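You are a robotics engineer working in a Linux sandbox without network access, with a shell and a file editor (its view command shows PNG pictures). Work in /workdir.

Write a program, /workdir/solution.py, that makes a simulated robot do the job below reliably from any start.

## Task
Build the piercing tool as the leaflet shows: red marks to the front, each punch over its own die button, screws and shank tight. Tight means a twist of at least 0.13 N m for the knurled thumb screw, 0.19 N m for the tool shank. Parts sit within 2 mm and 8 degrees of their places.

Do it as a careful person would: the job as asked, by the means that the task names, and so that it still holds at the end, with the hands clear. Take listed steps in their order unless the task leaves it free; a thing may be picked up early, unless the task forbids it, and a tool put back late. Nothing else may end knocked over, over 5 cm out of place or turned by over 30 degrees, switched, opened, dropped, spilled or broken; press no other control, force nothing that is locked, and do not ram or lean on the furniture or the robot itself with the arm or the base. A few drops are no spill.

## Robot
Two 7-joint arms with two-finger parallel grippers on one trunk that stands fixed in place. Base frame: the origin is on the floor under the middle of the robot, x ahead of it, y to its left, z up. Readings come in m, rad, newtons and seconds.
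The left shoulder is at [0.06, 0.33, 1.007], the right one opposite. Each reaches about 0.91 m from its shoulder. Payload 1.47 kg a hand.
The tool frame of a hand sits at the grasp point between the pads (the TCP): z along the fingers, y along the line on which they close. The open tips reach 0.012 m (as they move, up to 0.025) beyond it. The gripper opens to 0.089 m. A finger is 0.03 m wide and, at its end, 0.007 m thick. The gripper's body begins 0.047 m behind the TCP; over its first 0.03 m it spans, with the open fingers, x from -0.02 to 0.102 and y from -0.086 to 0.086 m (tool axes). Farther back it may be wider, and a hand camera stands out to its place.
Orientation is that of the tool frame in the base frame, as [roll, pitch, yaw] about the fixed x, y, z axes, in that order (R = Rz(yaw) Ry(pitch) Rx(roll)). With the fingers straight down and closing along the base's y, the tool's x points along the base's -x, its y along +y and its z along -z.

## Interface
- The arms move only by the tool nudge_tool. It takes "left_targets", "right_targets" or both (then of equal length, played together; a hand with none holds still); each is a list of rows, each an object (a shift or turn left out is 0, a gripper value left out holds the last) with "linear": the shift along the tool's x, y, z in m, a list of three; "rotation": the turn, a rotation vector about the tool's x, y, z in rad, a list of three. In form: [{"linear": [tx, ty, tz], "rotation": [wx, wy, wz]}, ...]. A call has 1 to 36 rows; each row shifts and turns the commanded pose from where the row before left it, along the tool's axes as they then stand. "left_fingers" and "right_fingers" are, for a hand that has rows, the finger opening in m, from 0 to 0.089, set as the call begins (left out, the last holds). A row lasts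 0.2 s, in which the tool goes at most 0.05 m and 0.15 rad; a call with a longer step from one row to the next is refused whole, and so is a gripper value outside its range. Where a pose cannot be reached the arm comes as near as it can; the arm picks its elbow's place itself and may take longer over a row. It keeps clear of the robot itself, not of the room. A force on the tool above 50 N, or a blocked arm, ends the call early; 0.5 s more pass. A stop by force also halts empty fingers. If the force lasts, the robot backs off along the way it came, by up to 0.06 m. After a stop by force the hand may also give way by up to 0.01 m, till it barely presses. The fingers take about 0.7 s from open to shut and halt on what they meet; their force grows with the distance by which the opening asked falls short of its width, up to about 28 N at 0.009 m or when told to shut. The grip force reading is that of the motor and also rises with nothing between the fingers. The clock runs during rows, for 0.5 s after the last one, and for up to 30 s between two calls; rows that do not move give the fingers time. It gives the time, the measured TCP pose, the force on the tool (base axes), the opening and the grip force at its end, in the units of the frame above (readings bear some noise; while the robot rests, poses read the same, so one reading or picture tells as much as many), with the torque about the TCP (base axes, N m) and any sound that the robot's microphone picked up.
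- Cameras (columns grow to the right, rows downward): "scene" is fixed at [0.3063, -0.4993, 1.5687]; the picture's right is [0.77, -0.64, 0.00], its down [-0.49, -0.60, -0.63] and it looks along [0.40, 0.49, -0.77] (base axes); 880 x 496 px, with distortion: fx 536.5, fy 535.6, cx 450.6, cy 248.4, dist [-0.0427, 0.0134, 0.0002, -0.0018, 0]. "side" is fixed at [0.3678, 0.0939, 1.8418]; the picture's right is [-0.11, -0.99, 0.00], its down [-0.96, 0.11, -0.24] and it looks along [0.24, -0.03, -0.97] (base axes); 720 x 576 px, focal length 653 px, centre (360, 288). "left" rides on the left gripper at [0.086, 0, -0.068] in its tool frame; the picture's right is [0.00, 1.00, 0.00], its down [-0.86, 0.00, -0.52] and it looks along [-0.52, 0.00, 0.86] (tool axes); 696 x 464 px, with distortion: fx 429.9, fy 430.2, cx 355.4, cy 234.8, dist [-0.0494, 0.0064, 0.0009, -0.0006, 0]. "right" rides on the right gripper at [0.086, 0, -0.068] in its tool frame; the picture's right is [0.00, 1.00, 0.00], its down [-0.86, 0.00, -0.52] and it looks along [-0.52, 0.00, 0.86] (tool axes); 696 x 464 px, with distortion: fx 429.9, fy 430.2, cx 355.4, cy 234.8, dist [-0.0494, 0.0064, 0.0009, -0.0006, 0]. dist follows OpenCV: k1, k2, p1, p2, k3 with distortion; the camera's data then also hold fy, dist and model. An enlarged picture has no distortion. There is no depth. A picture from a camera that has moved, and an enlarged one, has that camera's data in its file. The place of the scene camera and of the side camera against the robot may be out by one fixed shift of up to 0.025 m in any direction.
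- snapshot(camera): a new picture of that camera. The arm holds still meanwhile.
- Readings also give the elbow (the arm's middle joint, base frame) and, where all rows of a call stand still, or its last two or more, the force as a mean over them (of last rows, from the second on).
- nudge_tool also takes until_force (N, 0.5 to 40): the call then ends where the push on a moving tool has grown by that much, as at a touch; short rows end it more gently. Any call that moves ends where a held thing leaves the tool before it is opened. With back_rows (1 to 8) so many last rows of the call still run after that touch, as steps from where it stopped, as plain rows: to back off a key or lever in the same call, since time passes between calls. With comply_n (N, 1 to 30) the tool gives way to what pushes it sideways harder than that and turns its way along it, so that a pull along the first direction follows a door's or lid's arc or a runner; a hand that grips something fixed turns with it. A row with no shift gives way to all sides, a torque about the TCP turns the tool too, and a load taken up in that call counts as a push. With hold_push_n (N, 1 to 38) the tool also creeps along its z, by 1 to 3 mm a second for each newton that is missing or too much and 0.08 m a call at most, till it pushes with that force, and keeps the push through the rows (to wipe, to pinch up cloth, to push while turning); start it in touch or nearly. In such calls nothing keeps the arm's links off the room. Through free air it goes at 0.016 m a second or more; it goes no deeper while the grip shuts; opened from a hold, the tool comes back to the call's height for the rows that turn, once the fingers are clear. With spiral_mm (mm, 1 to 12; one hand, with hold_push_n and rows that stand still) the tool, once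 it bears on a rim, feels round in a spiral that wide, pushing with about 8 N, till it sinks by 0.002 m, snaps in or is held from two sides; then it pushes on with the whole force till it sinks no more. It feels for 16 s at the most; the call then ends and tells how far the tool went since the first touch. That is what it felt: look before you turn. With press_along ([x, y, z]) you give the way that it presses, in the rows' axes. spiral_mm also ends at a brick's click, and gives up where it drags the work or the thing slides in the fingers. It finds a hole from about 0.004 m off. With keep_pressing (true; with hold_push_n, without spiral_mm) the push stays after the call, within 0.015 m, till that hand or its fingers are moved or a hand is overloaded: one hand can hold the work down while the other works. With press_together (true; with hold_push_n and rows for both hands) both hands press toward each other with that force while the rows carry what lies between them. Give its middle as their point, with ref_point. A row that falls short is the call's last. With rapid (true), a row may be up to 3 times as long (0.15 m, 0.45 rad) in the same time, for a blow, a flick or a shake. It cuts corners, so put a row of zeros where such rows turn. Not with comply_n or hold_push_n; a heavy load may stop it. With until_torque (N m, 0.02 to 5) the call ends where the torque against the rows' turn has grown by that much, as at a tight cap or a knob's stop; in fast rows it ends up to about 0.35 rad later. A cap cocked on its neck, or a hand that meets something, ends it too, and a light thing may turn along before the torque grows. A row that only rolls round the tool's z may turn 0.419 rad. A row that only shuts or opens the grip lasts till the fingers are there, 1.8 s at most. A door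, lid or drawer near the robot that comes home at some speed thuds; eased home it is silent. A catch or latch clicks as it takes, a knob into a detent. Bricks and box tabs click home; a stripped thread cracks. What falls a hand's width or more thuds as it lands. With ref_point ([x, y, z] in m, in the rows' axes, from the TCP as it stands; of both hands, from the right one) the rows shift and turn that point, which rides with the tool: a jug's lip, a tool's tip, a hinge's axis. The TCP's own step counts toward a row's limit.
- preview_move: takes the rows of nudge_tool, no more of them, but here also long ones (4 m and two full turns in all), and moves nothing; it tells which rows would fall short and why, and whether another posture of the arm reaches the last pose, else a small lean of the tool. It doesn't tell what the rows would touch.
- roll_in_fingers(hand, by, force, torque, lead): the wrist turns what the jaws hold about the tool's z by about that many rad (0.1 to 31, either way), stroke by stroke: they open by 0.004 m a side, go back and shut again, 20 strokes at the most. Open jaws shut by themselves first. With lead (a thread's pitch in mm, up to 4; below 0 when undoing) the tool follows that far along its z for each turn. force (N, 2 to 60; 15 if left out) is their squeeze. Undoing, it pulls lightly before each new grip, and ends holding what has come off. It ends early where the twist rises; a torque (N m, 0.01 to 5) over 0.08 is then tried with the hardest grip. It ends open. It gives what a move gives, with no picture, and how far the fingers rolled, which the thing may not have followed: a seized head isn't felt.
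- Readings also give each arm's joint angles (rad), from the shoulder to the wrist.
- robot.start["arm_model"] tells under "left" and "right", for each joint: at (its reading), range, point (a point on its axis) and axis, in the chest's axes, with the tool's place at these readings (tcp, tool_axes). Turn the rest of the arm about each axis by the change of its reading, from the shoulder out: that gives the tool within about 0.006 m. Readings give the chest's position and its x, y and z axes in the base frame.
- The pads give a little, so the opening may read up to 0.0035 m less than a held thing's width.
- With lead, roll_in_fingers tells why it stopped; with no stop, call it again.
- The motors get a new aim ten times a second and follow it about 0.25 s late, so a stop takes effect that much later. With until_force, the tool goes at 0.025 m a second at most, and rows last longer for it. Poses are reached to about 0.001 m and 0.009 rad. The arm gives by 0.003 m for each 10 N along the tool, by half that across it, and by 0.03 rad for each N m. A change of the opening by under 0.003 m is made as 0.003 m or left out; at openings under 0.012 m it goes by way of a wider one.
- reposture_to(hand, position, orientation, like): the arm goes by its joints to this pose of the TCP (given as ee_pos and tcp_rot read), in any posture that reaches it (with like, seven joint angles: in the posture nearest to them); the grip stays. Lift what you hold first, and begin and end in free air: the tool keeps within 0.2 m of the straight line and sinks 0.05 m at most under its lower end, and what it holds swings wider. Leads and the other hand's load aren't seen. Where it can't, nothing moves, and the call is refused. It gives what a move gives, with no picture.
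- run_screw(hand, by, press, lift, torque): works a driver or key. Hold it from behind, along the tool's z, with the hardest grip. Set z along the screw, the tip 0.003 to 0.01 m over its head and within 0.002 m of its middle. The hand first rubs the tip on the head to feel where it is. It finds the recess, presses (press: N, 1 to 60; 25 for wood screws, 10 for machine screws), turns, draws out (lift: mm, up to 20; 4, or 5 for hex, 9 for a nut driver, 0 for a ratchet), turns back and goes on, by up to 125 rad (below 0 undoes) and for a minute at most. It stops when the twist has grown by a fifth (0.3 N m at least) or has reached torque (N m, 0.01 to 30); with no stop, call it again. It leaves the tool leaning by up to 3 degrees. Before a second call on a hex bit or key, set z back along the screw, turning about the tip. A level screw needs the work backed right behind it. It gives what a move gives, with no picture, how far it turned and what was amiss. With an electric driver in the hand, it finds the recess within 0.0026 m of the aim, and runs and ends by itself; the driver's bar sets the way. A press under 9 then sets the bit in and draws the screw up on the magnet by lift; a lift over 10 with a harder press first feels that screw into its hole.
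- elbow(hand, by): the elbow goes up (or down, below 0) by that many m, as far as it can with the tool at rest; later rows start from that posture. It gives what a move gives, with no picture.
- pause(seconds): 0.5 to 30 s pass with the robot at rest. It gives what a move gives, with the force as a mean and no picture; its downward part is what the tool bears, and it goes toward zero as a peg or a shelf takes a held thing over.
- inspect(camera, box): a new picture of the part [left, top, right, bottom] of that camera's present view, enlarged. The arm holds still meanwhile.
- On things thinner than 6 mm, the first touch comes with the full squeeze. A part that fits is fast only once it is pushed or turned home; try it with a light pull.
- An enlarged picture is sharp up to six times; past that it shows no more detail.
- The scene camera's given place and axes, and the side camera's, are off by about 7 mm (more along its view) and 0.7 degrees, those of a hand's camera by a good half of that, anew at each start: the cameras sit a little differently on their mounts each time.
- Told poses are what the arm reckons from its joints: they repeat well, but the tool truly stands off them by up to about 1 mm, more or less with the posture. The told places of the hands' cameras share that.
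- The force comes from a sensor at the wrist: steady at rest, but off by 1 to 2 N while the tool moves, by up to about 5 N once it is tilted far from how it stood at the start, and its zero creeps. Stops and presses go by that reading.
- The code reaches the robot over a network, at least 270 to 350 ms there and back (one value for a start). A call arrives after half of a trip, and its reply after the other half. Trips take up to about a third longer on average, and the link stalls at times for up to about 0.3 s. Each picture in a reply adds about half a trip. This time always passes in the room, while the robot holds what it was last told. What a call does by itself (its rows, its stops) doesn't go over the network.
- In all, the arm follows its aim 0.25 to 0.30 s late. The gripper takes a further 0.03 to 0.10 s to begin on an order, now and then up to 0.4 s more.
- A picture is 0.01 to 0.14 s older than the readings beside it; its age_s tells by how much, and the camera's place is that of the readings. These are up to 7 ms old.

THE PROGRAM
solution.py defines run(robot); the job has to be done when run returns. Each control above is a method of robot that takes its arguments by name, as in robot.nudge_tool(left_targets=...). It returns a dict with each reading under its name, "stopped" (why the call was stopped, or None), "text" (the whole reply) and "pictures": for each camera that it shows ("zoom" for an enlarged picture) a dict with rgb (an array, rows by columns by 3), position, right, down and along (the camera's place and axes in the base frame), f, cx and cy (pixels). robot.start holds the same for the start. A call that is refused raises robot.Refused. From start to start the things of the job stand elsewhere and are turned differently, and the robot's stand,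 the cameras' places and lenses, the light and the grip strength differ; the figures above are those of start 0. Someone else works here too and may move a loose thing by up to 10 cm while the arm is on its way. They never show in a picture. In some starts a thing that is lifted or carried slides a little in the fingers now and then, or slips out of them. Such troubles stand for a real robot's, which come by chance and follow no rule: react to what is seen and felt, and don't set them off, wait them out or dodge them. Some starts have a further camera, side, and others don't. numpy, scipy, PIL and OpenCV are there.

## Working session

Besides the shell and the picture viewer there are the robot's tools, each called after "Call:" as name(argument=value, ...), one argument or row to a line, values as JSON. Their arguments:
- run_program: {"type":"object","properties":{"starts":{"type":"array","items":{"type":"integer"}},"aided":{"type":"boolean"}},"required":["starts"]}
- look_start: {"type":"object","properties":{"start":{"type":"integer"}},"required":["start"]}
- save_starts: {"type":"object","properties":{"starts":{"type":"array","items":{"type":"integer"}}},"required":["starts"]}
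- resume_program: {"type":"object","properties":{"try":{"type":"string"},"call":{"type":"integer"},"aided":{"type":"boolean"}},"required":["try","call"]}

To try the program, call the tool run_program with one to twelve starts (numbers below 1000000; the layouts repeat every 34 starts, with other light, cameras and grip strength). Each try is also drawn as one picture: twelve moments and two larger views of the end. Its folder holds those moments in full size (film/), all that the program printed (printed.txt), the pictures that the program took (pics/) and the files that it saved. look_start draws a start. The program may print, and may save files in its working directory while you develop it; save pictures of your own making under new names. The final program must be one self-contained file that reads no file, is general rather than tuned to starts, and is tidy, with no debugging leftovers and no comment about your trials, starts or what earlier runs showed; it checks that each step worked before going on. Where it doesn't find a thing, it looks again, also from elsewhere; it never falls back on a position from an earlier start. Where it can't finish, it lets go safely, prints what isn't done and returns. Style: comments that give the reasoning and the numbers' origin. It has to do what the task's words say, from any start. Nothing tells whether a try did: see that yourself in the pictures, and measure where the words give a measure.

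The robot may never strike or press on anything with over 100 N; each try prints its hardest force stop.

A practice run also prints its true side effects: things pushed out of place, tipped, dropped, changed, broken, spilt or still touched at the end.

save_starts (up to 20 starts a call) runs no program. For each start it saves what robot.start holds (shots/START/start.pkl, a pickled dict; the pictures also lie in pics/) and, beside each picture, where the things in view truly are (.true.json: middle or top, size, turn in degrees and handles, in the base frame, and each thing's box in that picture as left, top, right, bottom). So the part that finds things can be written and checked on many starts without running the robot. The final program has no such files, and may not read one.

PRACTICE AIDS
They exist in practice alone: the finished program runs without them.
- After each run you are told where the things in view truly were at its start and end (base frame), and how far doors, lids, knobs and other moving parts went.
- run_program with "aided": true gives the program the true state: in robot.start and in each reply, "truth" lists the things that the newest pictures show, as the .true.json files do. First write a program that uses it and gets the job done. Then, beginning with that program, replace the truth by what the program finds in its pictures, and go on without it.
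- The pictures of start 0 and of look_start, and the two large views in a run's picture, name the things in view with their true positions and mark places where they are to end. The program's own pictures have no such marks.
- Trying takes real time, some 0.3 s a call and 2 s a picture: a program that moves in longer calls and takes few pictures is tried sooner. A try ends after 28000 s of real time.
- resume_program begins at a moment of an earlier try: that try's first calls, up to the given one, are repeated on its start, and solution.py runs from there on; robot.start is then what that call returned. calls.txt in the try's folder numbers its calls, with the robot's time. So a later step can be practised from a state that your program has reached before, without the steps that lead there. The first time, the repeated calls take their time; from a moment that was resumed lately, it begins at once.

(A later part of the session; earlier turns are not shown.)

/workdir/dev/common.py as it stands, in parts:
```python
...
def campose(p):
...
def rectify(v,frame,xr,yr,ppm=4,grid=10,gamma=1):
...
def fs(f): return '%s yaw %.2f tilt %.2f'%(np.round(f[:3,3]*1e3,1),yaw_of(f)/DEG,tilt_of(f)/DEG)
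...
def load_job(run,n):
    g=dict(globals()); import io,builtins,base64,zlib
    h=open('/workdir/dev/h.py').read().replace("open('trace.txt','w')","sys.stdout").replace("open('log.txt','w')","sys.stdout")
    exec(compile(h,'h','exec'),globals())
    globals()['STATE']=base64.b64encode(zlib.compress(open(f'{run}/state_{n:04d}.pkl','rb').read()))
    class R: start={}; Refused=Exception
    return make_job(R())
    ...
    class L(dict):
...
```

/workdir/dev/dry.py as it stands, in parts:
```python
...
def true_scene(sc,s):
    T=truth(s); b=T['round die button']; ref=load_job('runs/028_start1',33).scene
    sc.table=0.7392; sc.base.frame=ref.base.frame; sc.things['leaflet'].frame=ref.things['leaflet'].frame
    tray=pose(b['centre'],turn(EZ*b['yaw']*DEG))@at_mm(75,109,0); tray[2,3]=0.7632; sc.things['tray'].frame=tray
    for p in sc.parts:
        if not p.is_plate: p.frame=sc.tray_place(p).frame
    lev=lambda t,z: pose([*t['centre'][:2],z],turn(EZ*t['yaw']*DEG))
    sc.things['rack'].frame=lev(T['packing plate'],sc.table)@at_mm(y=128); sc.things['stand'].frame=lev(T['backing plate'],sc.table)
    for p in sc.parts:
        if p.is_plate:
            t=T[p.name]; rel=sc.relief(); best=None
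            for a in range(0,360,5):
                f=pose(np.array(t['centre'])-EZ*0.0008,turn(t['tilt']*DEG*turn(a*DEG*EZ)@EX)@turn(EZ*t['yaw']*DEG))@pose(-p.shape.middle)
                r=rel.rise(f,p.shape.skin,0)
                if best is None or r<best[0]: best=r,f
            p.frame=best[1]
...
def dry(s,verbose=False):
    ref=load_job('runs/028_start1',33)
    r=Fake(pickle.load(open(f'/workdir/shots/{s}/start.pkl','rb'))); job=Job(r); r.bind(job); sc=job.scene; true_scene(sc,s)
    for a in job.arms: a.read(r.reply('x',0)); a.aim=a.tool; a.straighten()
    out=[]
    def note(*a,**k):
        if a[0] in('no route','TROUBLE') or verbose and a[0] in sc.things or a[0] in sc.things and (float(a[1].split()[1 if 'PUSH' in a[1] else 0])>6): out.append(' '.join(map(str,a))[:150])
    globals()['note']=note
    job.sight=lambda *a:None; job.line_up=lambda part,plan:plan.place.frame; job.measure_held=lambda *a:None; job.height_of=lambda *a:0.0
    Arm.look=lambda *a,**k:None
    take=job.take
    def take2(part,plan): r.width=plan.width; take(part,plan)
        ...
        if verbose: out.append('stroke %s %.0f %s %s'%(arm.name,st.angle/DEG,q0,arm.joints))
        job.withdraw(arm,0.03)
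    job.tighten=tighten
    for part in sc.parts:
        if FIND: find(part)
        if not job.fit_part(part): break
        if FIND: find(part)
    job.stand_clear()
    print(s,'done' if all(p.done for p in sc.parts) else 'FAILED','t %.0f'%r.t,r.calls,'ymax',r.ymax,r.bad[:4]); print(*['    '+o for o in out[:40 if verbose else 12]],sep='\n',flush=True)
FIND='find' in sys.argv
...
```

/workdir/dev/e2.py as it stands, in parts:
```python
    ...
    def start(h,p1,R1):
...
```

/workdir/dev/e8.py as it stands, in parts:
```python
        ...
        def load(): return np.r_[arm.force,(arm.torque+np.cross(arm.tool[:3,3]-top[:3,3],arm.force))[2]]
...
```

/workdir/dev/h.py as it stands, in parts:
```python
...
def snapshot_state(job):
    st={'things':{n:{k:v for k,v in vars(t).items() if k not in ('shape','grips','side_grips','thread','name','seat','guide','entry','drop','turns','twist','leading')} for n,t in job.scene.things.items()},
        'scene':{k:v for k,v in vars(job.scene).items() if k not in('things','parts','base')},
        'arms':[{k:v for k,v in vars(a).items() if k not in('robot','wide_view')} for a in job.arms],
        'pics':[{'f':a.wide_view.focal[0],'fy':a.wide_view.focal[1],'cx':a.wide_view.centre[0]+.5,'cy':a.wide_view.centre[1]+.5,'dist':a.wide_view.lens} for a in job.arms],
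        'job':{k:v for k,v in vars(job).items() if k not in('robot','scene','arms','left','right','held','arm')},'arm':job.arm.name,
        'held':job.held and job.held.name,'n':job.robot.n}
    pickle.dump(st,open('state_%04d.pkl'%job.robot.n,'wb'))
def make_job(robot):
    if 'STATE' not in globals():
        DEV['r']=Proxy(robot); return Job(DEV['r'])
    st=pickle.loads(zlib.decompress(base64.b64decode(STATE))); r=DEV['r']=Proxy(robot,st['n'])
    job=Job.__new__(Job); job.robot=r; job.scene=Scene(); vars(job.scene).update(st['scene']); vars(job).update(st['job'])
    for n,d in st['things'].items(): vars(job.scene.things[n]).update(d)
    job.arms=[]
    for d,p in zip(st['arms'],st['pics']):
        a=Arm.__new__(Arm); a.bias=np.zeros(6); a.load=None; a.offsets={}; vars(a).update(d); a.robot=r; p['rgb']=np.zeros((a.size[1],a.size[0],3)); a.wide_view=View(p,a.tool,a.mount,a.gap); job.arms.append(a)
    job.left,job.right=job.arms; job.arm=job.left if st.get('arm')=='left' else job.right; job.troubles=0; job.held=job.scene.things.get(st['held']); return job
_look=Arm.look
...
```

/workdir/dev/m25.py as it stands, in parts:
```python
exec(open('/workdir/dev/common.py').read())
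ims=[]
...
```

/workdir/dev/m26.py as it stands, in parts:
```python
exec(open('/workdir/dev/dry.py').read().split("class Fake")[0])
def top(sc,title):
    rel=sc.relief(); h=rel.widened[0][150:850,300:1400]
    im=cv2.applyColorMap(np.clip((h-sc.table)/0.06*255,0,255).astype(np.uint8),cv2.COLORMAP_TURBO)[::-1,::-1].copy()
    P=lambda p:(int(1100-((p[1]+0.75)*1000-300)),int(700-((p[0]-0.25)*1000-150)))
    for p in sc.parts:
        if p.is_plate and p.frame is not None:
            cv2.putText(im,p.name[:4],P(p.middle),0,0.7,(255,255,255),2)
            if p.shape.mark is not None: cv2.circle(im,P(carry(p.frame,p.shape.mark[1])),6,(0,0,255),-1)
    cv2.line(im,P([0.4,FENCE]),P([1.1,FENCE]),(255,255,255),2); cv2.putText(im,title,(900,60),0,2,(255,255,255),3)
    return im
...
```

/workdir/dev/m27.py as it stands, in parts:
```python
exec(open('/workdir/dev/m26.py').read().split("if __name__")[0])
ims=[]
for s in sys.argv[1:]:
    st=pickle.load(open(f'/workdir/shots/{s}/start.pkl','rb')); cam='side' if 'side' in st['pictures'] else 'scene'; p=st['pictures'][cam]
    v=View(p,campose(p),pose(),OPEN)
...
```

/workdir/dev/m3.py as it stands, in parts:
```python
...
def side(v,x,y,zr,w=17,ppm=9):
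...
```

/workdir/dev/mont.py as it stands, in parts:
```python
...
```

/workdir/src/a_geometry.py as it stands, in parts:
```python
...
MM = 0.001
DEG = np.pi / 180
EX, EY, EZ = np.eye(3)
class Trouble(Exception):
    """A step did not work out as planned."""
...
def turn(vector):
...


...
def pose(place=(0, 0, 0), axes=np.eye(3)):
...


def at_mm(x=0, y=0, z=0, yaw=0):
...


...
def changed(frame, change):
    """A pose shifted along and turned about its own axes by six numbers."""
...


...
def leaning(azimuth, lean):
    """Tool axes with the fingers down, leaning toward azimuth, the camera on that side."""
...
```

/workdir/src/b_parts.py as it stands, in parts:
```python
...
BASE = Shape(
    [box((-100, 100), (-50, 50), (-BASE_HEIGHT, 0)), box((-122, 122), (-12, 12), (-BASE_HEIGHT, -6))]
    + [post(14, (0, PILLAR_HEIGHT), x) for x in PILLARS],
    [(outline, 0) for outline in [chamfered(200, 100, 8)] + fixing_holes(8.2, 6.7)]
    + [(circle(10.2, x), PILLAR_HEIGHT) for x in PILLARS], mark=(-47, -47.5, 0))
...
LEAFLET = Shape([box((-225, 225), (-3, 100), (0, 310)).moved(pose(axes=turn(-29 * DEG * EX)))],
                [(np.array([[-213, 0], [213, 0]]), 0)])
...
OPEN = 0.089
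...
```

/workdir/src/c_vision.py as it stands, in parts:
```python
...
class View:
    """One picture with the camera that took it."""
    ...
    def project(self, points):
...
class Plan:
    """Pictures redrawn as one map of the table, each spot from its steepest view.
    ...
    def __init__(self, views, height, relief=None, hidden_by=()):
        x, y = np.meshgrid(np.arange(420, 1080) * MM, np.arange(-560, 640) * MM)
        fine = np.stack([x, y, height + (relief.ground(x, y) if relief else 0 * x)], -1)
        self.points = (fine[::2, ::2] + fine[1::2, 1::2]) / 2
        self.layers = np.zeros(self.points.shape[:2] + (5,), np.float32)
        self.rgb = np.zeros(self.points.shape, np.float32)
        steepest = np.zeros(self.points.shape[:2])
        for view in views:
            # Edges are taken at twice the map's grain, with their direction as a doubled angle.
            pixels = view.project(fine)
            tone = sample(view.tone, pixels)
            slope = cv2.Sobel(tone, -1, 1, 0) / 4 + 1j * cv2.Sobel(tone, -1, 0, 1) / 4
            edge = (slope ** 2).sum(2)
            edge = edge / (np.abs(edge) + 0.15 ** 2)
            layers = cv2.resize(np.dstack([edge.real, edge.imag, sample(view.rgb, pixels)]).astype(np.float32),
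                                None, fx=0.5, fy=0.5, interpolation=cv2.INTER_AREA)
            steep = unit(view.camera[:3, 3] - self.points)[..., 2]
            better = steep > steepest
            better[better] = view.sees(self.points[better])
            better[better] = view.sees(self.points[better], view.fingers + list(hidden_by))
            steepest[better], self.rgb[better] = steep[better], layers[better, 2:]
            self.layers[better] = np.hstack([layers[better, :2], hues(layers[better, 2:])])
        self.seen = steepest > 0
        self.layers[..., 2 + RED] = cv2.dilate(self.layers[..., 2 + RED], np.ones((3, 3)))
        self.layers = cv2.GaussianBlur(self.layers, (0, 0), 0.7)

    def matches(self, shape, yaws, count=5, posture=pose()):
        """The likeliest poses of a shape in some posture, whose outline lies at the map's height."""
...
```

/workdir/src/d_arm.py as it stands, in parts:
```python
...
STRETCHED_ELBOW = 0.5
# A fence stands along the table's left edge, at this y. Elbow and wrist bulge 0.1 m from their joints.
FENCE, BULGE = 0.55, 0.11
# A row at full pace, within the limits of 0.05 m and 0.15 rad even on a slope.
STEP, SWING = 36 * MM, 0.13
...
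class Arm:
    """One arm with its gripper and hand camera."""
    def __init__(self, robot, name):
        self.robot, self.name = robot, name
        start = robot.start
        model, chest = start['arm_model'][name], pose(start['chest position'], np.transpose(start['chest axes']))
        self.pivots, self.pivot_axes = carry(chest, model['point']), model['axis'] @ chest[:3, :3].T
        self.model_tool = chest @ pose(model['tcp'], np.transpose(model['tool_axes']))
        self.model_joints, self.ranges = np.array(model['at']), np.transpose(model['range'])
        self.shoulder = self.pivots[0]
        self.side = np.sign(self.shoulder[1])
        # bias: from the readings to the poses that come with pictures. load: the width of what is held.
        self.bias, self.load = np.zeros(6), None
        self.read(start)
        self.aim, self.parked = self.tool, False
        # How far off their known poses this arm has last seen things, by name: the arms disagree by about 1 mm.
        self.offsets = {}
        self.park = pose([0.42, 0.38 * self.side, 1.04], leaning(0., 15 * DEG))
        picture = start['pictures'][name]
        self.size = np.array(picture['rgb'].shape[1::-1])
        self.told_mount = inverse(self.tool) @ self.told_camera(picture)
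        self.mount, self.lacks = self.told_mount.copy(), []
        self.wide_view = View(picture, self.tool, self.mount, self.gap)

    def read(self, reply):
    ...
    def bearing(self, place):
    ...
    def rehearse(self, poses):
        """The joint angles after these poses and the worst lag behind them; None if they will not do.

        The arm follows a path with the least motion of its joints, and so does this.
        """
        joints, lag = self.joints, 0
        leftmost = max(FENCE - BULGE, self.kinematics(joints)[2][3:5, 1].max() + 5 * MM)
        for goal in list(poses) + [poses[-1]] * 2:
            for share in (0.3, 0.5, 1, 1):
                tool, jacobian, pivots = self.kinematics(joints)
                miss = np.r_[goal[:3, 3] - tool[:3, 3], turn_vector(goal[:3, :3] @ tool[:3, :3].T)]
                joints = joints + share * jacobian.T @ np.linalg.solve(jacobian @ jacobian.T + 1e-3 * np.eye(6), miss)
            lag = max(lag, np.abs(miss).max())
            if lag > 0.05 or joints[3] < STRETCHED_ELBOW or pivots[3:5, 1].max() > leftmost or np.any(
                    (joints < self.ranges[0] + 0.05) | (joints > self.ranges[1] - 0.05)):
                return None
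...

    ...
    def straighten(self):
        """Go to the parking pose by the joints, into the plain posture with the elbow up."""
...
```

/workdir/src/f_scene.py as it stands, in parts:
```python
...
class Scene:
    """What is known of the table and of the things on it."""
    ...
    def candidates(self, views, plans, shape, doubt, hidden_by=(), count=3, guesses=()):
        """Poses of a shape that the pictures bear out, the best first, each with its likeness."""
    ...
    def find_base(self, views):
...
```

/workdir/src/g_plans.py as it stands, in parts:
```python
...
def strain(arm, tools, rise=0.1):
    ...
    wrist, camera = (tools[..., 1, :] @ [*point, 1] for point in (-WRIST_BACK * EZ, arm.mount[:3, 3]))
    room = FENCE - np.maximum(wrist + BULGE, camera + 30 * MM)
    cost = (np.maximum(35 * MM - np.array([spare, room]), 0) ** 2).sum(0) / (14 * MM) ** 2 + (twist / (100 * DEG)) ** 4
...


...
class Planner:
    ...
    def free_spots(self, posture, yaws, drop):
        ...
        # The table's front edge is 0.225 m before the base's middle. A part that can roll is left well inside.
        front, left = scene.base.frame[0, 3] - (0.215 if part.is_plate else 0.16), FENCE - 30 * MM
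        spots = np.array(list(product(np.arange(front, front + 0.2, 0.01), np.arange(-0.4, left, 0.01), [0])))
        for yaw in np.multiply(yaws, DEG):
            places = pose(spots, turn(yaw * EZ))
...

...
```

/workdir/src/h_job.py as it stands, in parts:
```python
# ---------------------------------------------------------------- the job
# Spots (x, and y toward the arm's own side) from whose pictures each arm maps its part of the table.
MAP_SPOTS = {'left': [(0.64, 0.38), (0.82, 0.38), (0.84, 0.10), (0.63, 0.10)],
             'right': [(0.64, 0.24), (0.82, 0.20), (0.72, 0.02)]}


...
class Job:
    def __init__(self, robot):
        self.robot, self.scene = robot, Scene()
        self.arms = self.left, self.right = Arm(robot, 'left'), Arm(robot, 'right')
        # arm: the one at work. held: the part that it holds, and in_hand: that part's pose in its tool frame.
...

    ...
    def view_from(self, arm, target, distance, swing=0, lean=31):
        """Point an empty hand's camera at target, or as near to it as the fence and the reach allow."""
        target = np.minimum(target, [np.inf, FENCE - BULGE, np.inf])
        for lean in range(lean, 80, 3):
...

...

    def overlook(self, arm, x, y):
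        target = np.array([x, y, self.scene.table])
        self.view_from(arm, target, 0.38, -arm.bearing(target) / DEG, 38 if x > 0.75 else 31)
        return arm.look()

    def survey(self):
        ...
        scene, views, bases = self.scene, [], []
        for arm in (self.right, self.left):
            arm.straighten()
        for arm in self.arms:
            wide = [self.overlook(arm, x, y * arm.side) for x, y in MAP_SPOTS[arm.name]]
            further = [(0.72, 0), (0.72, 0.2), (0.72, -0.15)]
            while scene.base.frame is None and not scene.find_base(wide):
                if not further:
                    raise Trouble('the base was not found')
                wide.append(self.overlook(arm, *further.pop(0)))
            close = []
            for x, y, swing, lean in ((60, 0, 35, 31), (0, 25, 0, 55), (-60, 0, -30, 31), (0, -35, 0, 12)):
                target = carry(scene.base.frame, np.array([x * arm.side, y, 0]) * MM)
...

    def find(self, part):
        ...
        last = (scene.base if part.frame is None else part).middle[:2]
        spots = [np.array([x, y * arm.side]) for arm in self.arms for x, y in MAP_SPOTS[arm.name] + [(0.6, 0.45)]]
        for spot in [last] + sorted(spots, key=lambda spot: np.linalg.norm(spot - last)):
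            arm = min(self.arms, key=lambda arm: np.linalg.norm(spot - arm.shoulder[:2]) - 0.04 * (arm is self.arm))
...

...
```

View /workdir/v/top.jpg

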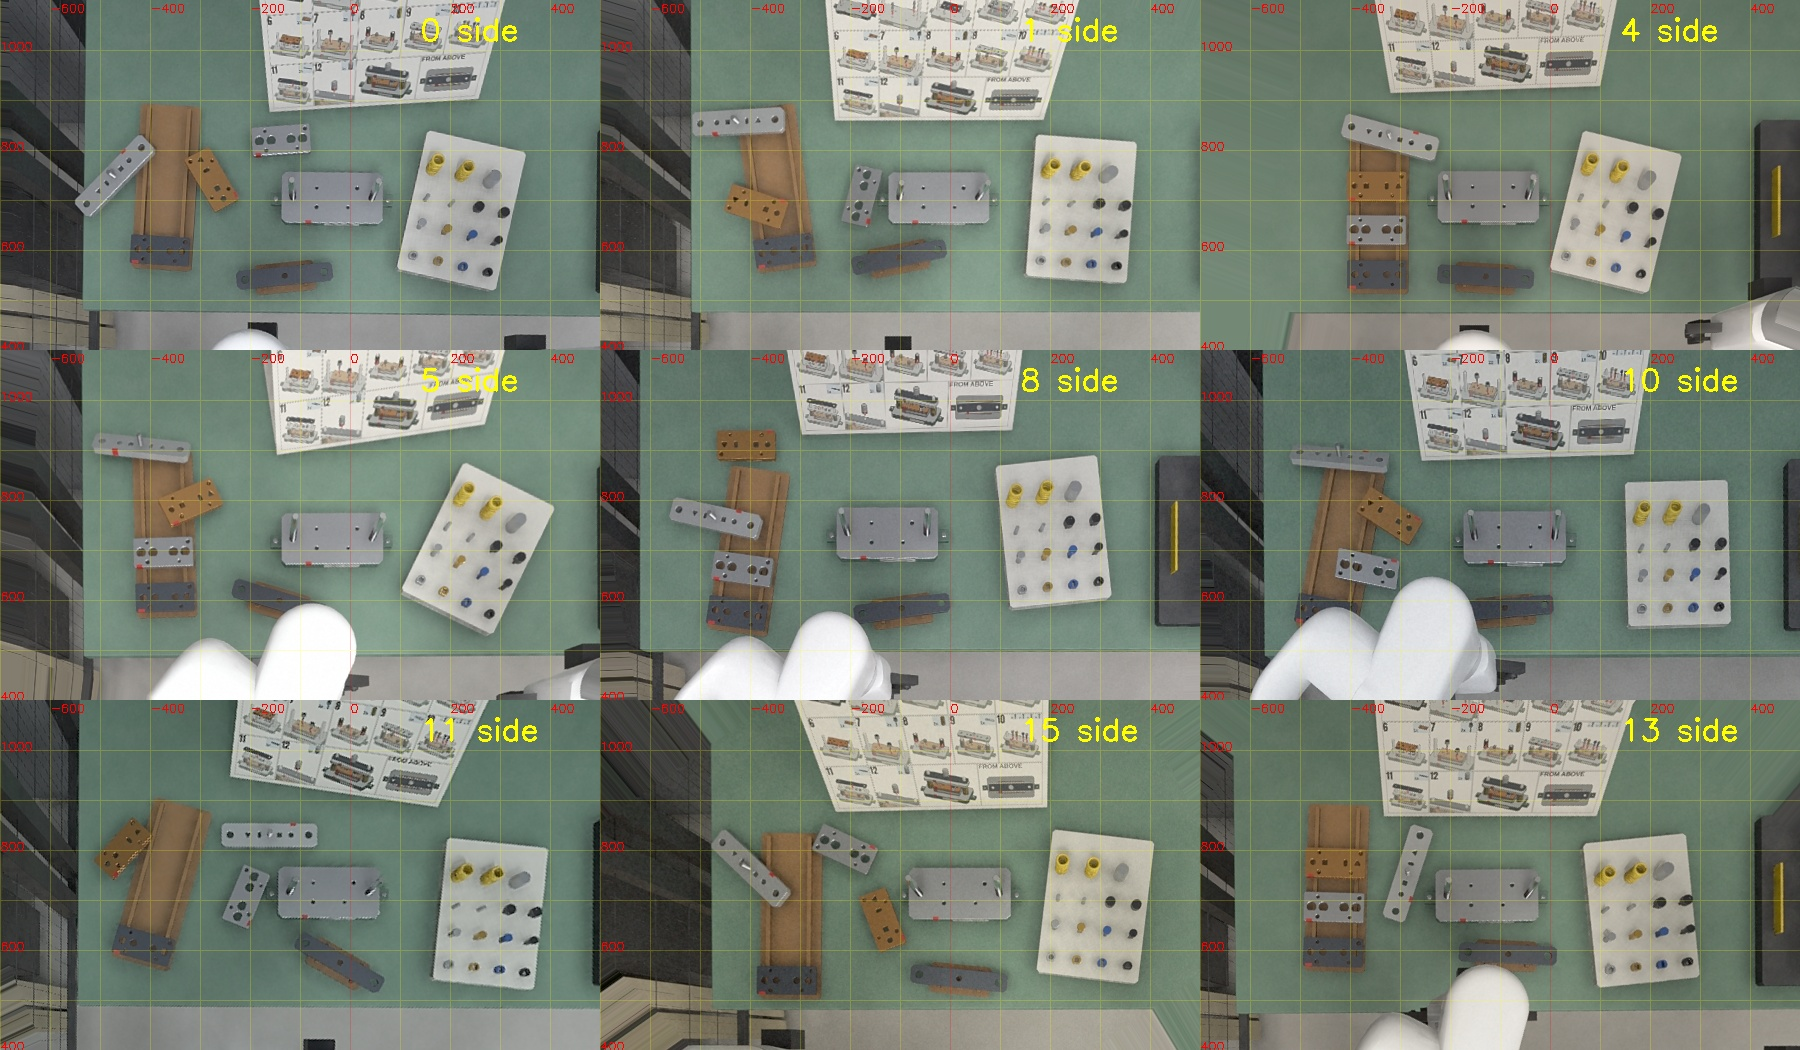

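```bash
cd /workdir; cat > dev/m28.py <<'E'
"""Base, rack and leaflet of each saved start, from the fixed cameras corrected by the true boxes."""
exec(open('/workdir/dev/common.py').read())
out={}; ims=[]
for s in range(17):
    st=pickle.load(open(f'/workdir/shots/{s}/start.pkl','rb')); cam='side' if 'side' in st['pictures'] else 'scene'; p=st['pictures'][cam]
    T=json.load(open(f'/workdir/shots/{s}/pics/000_{cam}.true.json'))['things']
    T=[t for t in T if 'button' in t['name'] or 'plate' in t['name'] or 'spring' in t['name']]
    P=np.array([t['centre'] for t in T]); B=np.array([t['box'] for t in T],float); px=(B[:,:2]+B[:,2:])/2-0.5
    c=campose(p); v=View(p,pose(),pose(),OPEN); v.fingers=[]
    def miss(x):
        v.tool=changed(c,x); return np.r_[(v.project(P)-px).ravel(),x[:3]/0.02,x[3:]/0.012]
    x=least_squares(miss,np.zeros(6),loss='soft_l1',x_scale=0.01).x; miss(x)
    sc=Scene(); sc.table=0.74
    plan=Plan([v],0.762); score,base=sc.candidates([v],[plan],BASE,(0.01,0.01,1e-4,1e-4,1e-4,0.1))[0]
    plan=Plan([v],0.744); feet=plan.matches(LEAFLET,np.arange(-130,-50,1.5)*DEG); leaf=next(f for f in feet if f[0,3]>base[0,3])
    out[s]=dict(base=base,leaflet=leaf); print(s,cam,round(score,2),fs(base),'| leaflet',fs(leaf),flush=True)
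    im=rectify(v,base@at_mm(z=-22),(-600,600),(-280,300),ppm=0.4,grid=100,gamma=0.7); cv2.putText(im,str(s),(420,40),0,1,(0,255,255),2); ims.append(im)
pickle.dump(out,open('dev/layouts.pkl','wb'))
while len(ims)%4: ims.append(0*ims[0])
cv2.imwrite('v/top.jpg',np.vstack([np.hstack(ims[i:i+4]) for i in range(0,len(ims),4)]))
E
python3 dev/m28.py
```

```text
0 side 0.8 [710.3  29.8 762. ] yaw -90.20 tilt 0.00 | leaflet [902.5 -59.5 744. ] yaw -86.50 tilt 0.00
1 side 0.78 [710.8  29.8 762. ] yaw -90.02 tilt 0.00 | leaflet [870.5  30.5 744. ] yaw -89.50 tilt 0.00
2 side 0.82 [710.8  29.8 762. ] yaw -90.04 tilt 0.00 | leaflet [902.5  30.5 744. ] yaw -94.00 tilt 0.00
3 side 0.8 [711.1  29.9 762. ] yaw -90.14 tilt 0.00 | leaflet [936.5  22.5 744. ] yaw -82.00 tilt 0.00
4 side 0.8 [710.4 129.8 762. ] yaw -89.93 tilt 0.00 | leaflet [932.5 112.5 744. ] yaw -88.00 tilt 0.00
5 side 0.79 [710.8  29.4 762. ] yaw -90.10 tilt 0.00 | leaflet [914.5 -67.5 744. ] yaw -82.00 tilt 0.00
6 side 0.78 [711.5  30.  762. ] yaw -90.09 tilt 0.00 | leaflet [938.5  42.5 744. ] yaw -91.00 tilt 0.00
7 side 0.81 [710.8  29.7 762. ] yaw -90.38 tilt 0.00 | leaflet [904.5   4.5 744. ] yaw -95.50 tilt 0.00
8 side 0.83 [710.7 129.7 762. ] yaw -90.11 tilt 0.00 | leaflet [918.5  86.5 744. ] yaw -89.50 tilt 0.00
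9 side 0.83 [710.9 -19.8 762. ] yaw -89.97 tilt 0.00 | leaflet [900.5 -65.5 744. ] yaw -80.50 tilt 0.00
10 side 0.84 [709.7  80.6 762. ] yaw -89.95 tilt 0.00 | leaflet [874.5  58.5 744. ] yaw -88.00 tilt 0.00
11 side 0.74 [710.6  29.3 762. ] yaw -89.92 tilt 0.00 | leaflet [916.5  22.5 744. ] yaw -98.50 tilt 0.00
12 side 0.81 [710.4  29.9 762. ] yaw -90.14 tilt 0.00 | leaflet [926.5  -3.5 744. ] yaw -98.50 tilt 0.00
13 side 0.81 [710.3 129.8 762. ] yaw -90.00 tilt 0.00 | leaflet [872.5 114.5 744. ] yaw -91.00 tilt 0.00
14 side 0.77 [710.4  30.1 762. ] yaw -89.99 tilt 0.00 | leaflet [918.5 -59.5 744. ] yaw -91.00 tilt 0.00
15 side 0.74 [711.4 -20.1 762. ] yaw -89.81 tilt 0.00 | leaflet [884.5  14.5 744. ] yaw -89.50 tilt 0.00
16 side 0.79 [710.9  30.  762. ] yaw -89.92 tilt 0.00 | leaflet [918.5 -49.5 744. ] yaw -107.50 tilt 0.00
```

View /workdir/v/top.jpg

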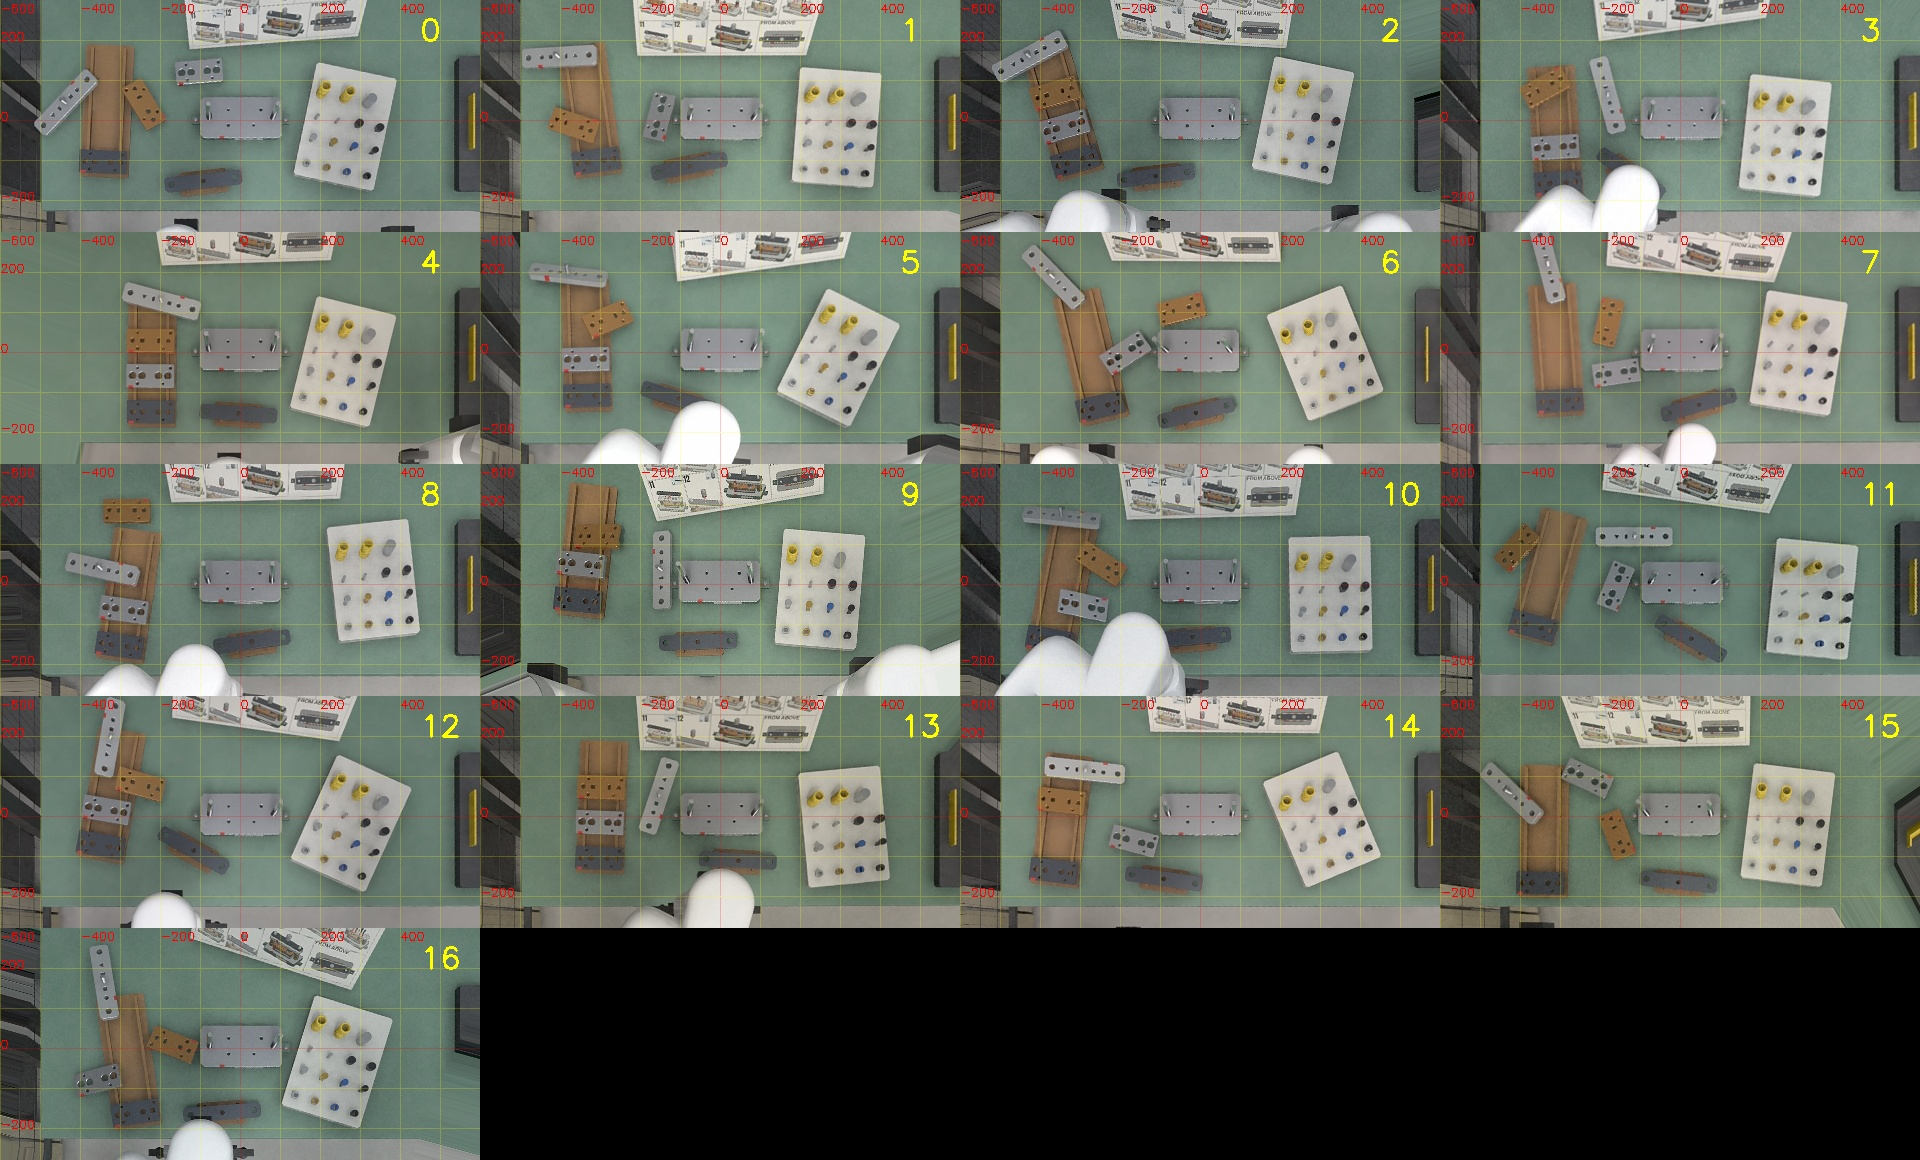

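```bash
cd /workdir; python3 - <<'E'
import re
def sub(f,a,b,n=1):
    s=open(f).read(); assert s.count(a)>=1,(f,a); open(f,'w').write(s.replace(a,b) if n==0 else s.replace(a,b,n))
sub('src/d_arm.py',"""# A fence stands along the table's left edge, at this y. Elbow and wrist bulge 0.1 m from their joints.
FENCE, BULGE = 0.55, 0.11
""","""# A fence stands along the table's left edge, this far left of the base. Elbow and wrist
# bulge 0.1 m from their joints.
FENCE, BULGE = 0.52, 0.11
""")
sub('src/d_arm.py',"""        self.park = pose([0.42, 0.38 * self.side, 1.04], leaning(0., 15 * DEG))
""","""        self.park = pose([0.42, self.shoulder[1], 1.04], leaning(0., 15 * DEG))
        # The y of the fence; till the base is found, it may be right beside the robot.
        self.fence = abs(self.shoulder[1]) + BULGE + 20 * MM
""")
sub('src/d_arm.py',"max(FENCE - BULGE,","max(self.fence - BULGE,")
sub('src/g_plans.py',"room = FENCE - np.maximum","room = arm.fence - np.maximum")
sub('src/g_plans.py',"""        front, left = scene.base.frame[0, 3] - (0.215 if part.is_plate else 0.16), FENCE - 30 * MM
        spots = np.array(list(product(np.arange(front, front + 0.2, 0.01), np.arange(-0.4, left, 0.01), [0])))
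""","""        front, left = scene.base.frame[:2, 3] + [-0.215 if part.is_plate else -0.16, FENCE - 30 * MM]
        spots = np.array(list(product(np.arange(front, front + 0.2, 0.01), np.arange(left - 0.9, left, 0.01), [0])))
""")
sub('src/c_vision.py',"np.arange(-560, 640)","np.arange(-540, 700)")
sub('src/h_job.py',"""# Spots (x, and y toward the arm's own side) from whose pictures each arm maps its part of the table.
MAP_SPOTS = {'left': [(0.64, 0.38), (0.82, 0.38), (0.84, 0.10), (0.63, 0.10)],
             'right': [(0.64, 0.24), (0.82, 0.20), (0.72, 0.02)]}
""","""# Spots on the table (m, ahead and left of the base) from whose pictures each arm maps its side.
MAP_SPOTS = {'left': [(-0.07, 0.35), (0.11, 0.35), (0.13, 0.07), (-0.08, 0.07)],
             'right': [(-0.07, -0.27), (0.11, -0.23), (0, -0.05)]}
""")
sub('src/h_job.py',"[np.inf, FENCE - BULGE, np.inf]","[np.inf, arm.fence - BULGE - 5 * MM, np.inf]")
sub('src/h_job.py',"""    def overlook(self, arm, x, y):
        target = np.array([x, y, self.scene.table])
        self.view_from(arm, target, 0.38, -arm.bearing(target) / DEG, 38 if x > 0.75 else 31)
""","""    def overlook(self, arm, spot):
        target = np.r_[spot, self.scene.table]
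        self.view_from(arm, target, 0.38, -arm.bearing(target) / DEG, 38 if spot[0] > 0.75 else 31)
""")
sub('src/h_job.py',"""        for arm in (self.right, self.left):
            arm.straighten()
        for arm in self.arms:
            wide = [self.overlook(arm, x, y * arm.side) for x, y in MAP_SPOTS[arm.name]]
            further = [(0.72, 0), (0.72, 0.2), (0.72, -0.15)]
            while scene.base.frame is None and not scene.find_base(wide):
                if not further:
                    raise Trouble('the base was not found')
                wide.append(self.overlook(arm, *further.pop(0)))
            close = []
""","""        for arm in self.arms:
            arm.straighten()
        # The base comes first, for it tells where the table lies.
        if not any(scene.find_base([self.overlook(self.right, (0.7, y))]) for y in (0.03, 0.17, -0.11, 0.1, -0.25)):
            raise Trouble('the base was not found')
        for arm in self.arms:
            arm.fence = scene.base.frame[1, 3] + FENCE
            wide, close = [self.overlook(arm, scene.base.frame[:2, 3] + spot) for spot in MAP_SPOTS[arm.name]], []
""")
sub('src/h_job.py',"self.arms = self.left, self.right = Arm(robot, 'left'), Arm(robot, 'right')","self.arms = self.right, self.left = Arm(robot, 'right'), Arm(robot, 'left')")
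sub('src/h_job.py',"""        spots = [np.array([x, y * arm.side]) for arm in self.arms for x, y in MAP_SPOTS[arm.name] + [(0.6, 0.45)]]
""","""        spots = scene.base.frame[:2, 3] + (MAP_SPOTS['left'] + MAP_SPOTS['right'] + [(-0.12, 0.42), (-0.12, -0.42)])
""")
sub('dev/h.py',"job.left,job.right=job.arms;","job.arms.sort(key=lambda a:a.side); job.right,job.left=job.arms\n    for a in job.arms:\n        if 'fence' not in vars(a): a.fence=0.55\n   ")
sub('dev/h.py',"if k not in('robot','scene','arms','left','right','held','arm')","if k not in('robot','scene','arms','left','right','held','arm') and not callable(v)")
sub('dev/dry.py',"; ref=load_job('runs/028_start1',33).scene\n    sc.table=0.7392; sc.base.frame=ref.base.frame; sc.things['leaflet'].frame=ref.things['leaflet'].frame","; L=pickle.load(open('/workdir/dev/layouts.pkl','rb'))[s]\n    sc.table=0.7392; sc.base.frame=pose([0.7107,np.round((L['base'][1,3]-0.03)*20)/20+0.03,0.7612],turn(-EZ*np.pi/2)); sc.things['leaflet'].frame=L['leaflet']")
sub('dev/dry.py',"a.aim=a.tool; a.straighten()","a.aim=a.tool; a.straighten(); a.fence=sc.base.frame[1,3]+FENCE")
sub('dev/dry.py',"r.ymax,r.bad","r.ymax-job.left.fence,r.bad")
sub('dev/m26.py',"P([0.4,FENCE]),P([1.1,FENCE])","P([0.4,FENCE+sc.base.frame[1,3]]),P([1.1,FENCE+sc.base.frame[1,3]])")
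E
grep -n "FENCE" src/*.py; grep -n -A4 "job.arms.sort" dev/h.py
cat > dev/dryall.sh <<'E'
#!/bin/bash
# usage: dryall.sh [options]; dry runs on all seen layouts, two at a time
cd /workdir; export OMP_NUM_THREADS=1 OPENBLAS_NUM_THREADS=1
python3 dev/dry.py 0 2 4 6 8 10 12 14 16 "$@" > /tmp/dryA.txt 2>&1 &
python3 dev/dry.py 1 3 5 7 9 11 13 15 "$@" > /tmp/dryB.txt 2>&1; wait
cat /tmp/dryA.txt /tmp/dryB.txt | grep -v "^[a-z ]*: " | uniq
E
chmod +x dev/dryall.sh; time dev/dryall.sh
```

```text
src/d_arm.py:11:FENCE, BULGE = 0.52, 0.11
src/g_plans.py:143:        front, left = scene.base.frame[:2, 3] + [-0.215 if part.is_plate else -0.16, FENCE - 30 * MM]
src/h_job.py:95:            arm.fence = scene.base.frame[1, 3] + FENCE
55:    job.arms.sort(key=lambda a:a.side); job.right,job.left=job.arms
56-    for a in job.arms:
57-        if 'fence' not in vars(a): a.fence=0.55
58-    job.arm=job.left if st.get('arm')=='left' else job.right; job.troubles=0; job.held=job.scene.things.get(st['held']); return job
59-_look=Arm.look
0 done t 996 {'x': 2, 'reposture': 3, 'nudge': 374, 'elbow': 10} ymax [-0.09 -0.15] []
    packing plate  7.6 l az0 l15 at [23  0  2] w56 d2.7 spare 173 26 tw 101 69 to [711  30 761] y0
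    die plate PUSH 21.7 l az90 l40 at [ 0 51 16] w80 d0.0 spare 19 19 tw -30 -56 to [810 124 739] y25
    die plate  13.9 l az0 l40 at [14  0 14] w56 d0.0 spare 31 249 tw 69 32 to [646 200 739] y60
    punch holder  7.4 l az-80 l40 at [ 1 -3 24] w10 d0.0 spare 126 208 tw -58 63 to [676 230 739] y120
2 done t 970 {'x': 2, 'reposture': 3, 'nudge': 363, 'elbow': 11} ymax [-0.11 -0.14] []
    stripper plate PUSH 13.6 l az90 l20 at [ 0 52  7] w80 d0.0 spare 44 61 tw -13 -58 to [744 356 757] y56
    punch holder  7.1 l az-90 l35 at [ 0 -3 23] w10 d0.0 spare 45 170 tw -29 70 to [686 240 739] y120
4 done t 949 {'x': 2, 'reposture': 4, 'nudge': 338, 'elbow': 9} ymax [-0.16 -0.27] []

6 done t 954 {'x': 2, 'reposture': 2, 'nudge': 354, 'elbow': 10} ymax [-0.11 -0.15] []
    stripper plate  17.2 l az180 l45 at [ 4  0 14] w56 d0.0 spare 6 372 tw 80 17 to [556 380 739] y-90
8 FAILED t 419 {'x': 2, 'reposture': 3, 'nudge': 187, 'elbow': 7} ymax [-0.21 -0.2 ] []
    no route [ 2.4  -0.7  -2.1   2.4   0.18 -0.27 -1.  ] [703.1 166.6 887.9] yaw 40.00 tilt 135.00
    stripper plate PUSH 192.9 l az-90 l40 at [ 0 29 16] w80 d0.0 spare 60 28 tw 10 41 to [910 405 739] y160
    stripper plate PUSH 195.7 l az-90 l40 at [ 0 29 16] w80 d0.0 spare 28 22 tw 41 28 to [926 393 739] y168
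    stripper plate PUSH 198.2 l az-90 l50 at [ 0 32 14] w80 d0.0 spare 39 27 tw 37 18 to [944 384 739] y176
    stripper plate PUSH 204.5 l az-90 l50 at [ 0 32 14] w80 d0.0 spare 27 9 tw 18 17 to [963 377 739] y176
    TROUBLE stripper plate no hand can get at it
10 FAILED t 740 {'x': 2, 'reposture': 4, 'nudge': 267, 'elbow': 11} ymax [-0.21 -0.15] []
    packing plate  9.0 l az0 l10 at [23  0  4] w56 d5.1 spare 195 36 tw 116 71 to [711  80 761] y0
    no route [ 2.22 -0.76 -1.88  2.51  0.58 -0.41 -1.36] [703.1 116.6 887.9] yaw 40.00 tilt 135.00
    TROUBLE punch holder no hand can get at it
12 done t 991 {'x': 2, 'reposture': 2, 'nudge': 374, 'elbow': 9} ymax [-0.11 -0.14] []
    packing plate  8.5 l az0 l10 at [11  0  4] w56 d3.5 spare 138 22 tw 107 68 to [711  30 761] y0
    die plate  6.6 l az0 l10 at [-6  0  7] w56 d2.4 spare 51 28 tw 106 69 to [711  30 767] y0
    stripper plate PUSH 13.7 l az90 l30 at [ 0 52 10] w80 d0.0 spare 67 95 tw 5 32 to [764 279 751] y-32
    stripper plate  10.5 l az0 l-10 at [0 0 4] w56 d0.0 spare 57 101 tw 109 -39 to [646 370 757] y135
    punch holder  6.9 l az180 l35 at [-3  0 23] w10 d0.0 spare 32 259 tw 8 -42 to [646 360 757] y-60
14 done t 947 {'x': 2, 'reposture': 2, 'nudge': 352, 'elbow': 13} ymax [-0.12 -0.15] []
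    packing plate  10.7 l az0 l10 at [11  0  4] w56 d3.5 spare 200 22 tw 107 68 to [711  30 761] y0
    stripper plate  8.2 l az0 l10 at [6 0 4] w56 d0.2 spare 33 23 tw 103 68 to [711  30 780] y0
    punch holder  6.5 l az-70 l20 at [ 0  0 19] w10 d0.0 spare 52 151 tw -26 56 to [686 250 739] y105
16 done t 944 {'x': 2, 'reposture': 3, 'nudge': 352, 'elbow': 7} ymax [-0.14 -0.16] []
    die plate  11.4 l az180 l5 at [0 0 3] w56 d0.0 spare 156 240 tw -94 59 to [556 300 757] y-150
1 done t 945 {'x': 2, 'reposture': 3, 'nudge': 352, 'elbow': 11} ymax [-0.17 -0.16] []
    packing plate  6.4 l az0 l20 at [29  0  1] w56 d5.3 spare 183 32 tw 89 71 to [711  30 761] y0
    die plate PUSH 17.6 l az0 l20 at [-71   0  11] w32 d0.0 spare 222 146 tw -3 -0 to [797 186 744] y75
3 done t 928 {'x': 2, 'reposture': 3, 'nudge': 350, 'elbow': 9} ymax [-0.15 -0.14] []
    packing plate  6.2 l az0 l20 at [25  0  4] w56 d6.0 spare 233 33 tw 94 71 to [711  30 761] y0
    stripper plate  15.2 l az180 l15 at [-13   0   5] w56 d0.0 spare 22 253 tw 69 67 to [556 340 757] y-150
5 FAILED t 675 {'x': 2, 'reposture': 2, 'nudge': 266, 'elbow': 4} ymax [-0.11 -0.14] []
    packing plate  6.8 l az0 l15 at [20  0  0] w56 d5.2 spare 183 27 tw 97 69 to [711  30 761] y0
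    die plate  6.3 l az0 l10 at [0 0 7] w56 d2.4 spare 97 26 tw 96 69 to [711  30 767] y0
    TROUBLE punch holder no hand can get at it
7 done t 954 {'x': 2, 'reposture': 3, 'nudge': 354, 'elbow': 10} ymax [-0.12 -0.17] []
    packing plate  6.2 l az0 l20 at [25  0  4] w56 d6.0 spare 198 33 tw 93 71 to [711  30 761] y0
    stripper plate  10.2 l az180 l15 at [-4  0  7] w56 d0.0 spare 54 202 tw 5 -99 to [576 310 757] y0
9 done t 1052 {'x': 2, 'reposture': 3, 'nudge': 404, 'elbow': 18} ymax [-0.07 -0.13] []
    packing plate PUSH 13.5 l az90 l30 at [ 0 50 10] w80 d0.0 spare 190 204 tw 8 34 to [643 330 757] y-26
    packing plate PUSH 13.3 l az90 l20 at [ 0 49  7] w80 d0.0 spare 174 189 tw 29 39 to [626 339 757] y-34
    packing plate PUSH 12.8 l az180 l10 at [77  0  5] w32 d0.0 spare 219 264 tw -67 -17 to [639 353 757] y-75
    packing plate  11.8 l az180 l-20 at [5 0 1] w56 d5.3 spare 55 22 tw -12 -111 to [711 -20 761] y0
    die plate  16.7 l az180 l25 at [-11   0   8] w56 d0.0 spare 37 256 tw -93 -69 to [566 230 739] y-45
    die plate  7.3 r az180 l10 at [24  0  4] w56 d2.2 spare 40 31 tw 3 -70 to [711 -20 767] y0
    stripper plate PUSH 16.0 l az90 l50 at [ 0 57 14] w80 d0.0 spare 67 164 tw 10 12 to [718 285 756] y-5
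    stripper plate  9.6 l az180 l0 at [0 0 3] w56 d0.0 spare 62 207 tw -85 -27 to [566 220 739] y-75
11 FAILED t 449 {'x': 2, 'reposture': 3, 'nudge': 198, 'elbow': 13} ymax [-0.14 -0.13] []
    packing plate  11.8 l az0 l10 at [11  0  4] w56 d3.5 spare 163 22 tw 115 68 to [711  30 761] y0
    no route [ 0.54  0.29 -0.11  2.43  1.18 -0.29 -0.7 ] [705.3  50.  886.3] yaw 0.00 tilt 145.00
    stripper plate PUSH 172.2 l az90 l30 at [  0 -39  10] w80 d0.0 spare 87 49 tw -46 -67 to [803 454 748] y66
    stripper plate PUSH 173.6 l az90 l30 at [  0 -39  10] w80 d0.0 spare 49 46 tw -67 -65 to [806 474 748] y66
    stripper plate PUSH 175.1 l az90 l50 at [  0 -32  14] w80 d0.0 spare 68 44 tw -78 -84 to [808 494 748] y74
    stripper plate PUSH 176.8 l az90 l50 at [  0 -32  14] w80 d0.0 spare 44 43 tw -84 -83 to [808 514 748] y74
    stripper plate PUSH 183.5 l az90 l50 at [  0 -32  14] w80 d0.0 spare 43 20 tw -83 -88 to [807 534 748] y82
    TROUBLE stripper plate no hand can get at it
13 done t 993 {'x': 2, 'reposture': 3, 'nudge': 349, 'elbow': 16} ymax [-0.22 -0.21] []
    stripper plate  14.5 l az180 l40 at [-13   0  11] w56 d0.0 spare 13 142 tw -94 -109 to [596 420 757] y15
15 done t 991 {'x': 2, 'reposture': 3, 'nudge': 371, 'elbow': 15} ymax [-0.01 -0.14] []
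    packing plate  16.1 l az180 l0 at [ 0  0 -4] w56 d0.0 spare 244 239 tw -90 74 to [546 320 757] y-165
    packing plate  9.2 l az180 l-20 at [5 0 1] w56 d5.3 spare 207 22 tw 66 -111 to [711 -20 761] y0
    die plate PUSH 16.8 l az-90 l50 at [ 0 30 18] w80 d0.0 spare 155 114 tw 33 64 to [817 198 743] y136
    die plate  14.4 l az0 l40 at [ 7  0 11] w56 d0.0 spare 28 276 tw -76 83 to [546 170 739] y15
real	3m15.023s
user	6m20.089s
sys	0m4.005s
```

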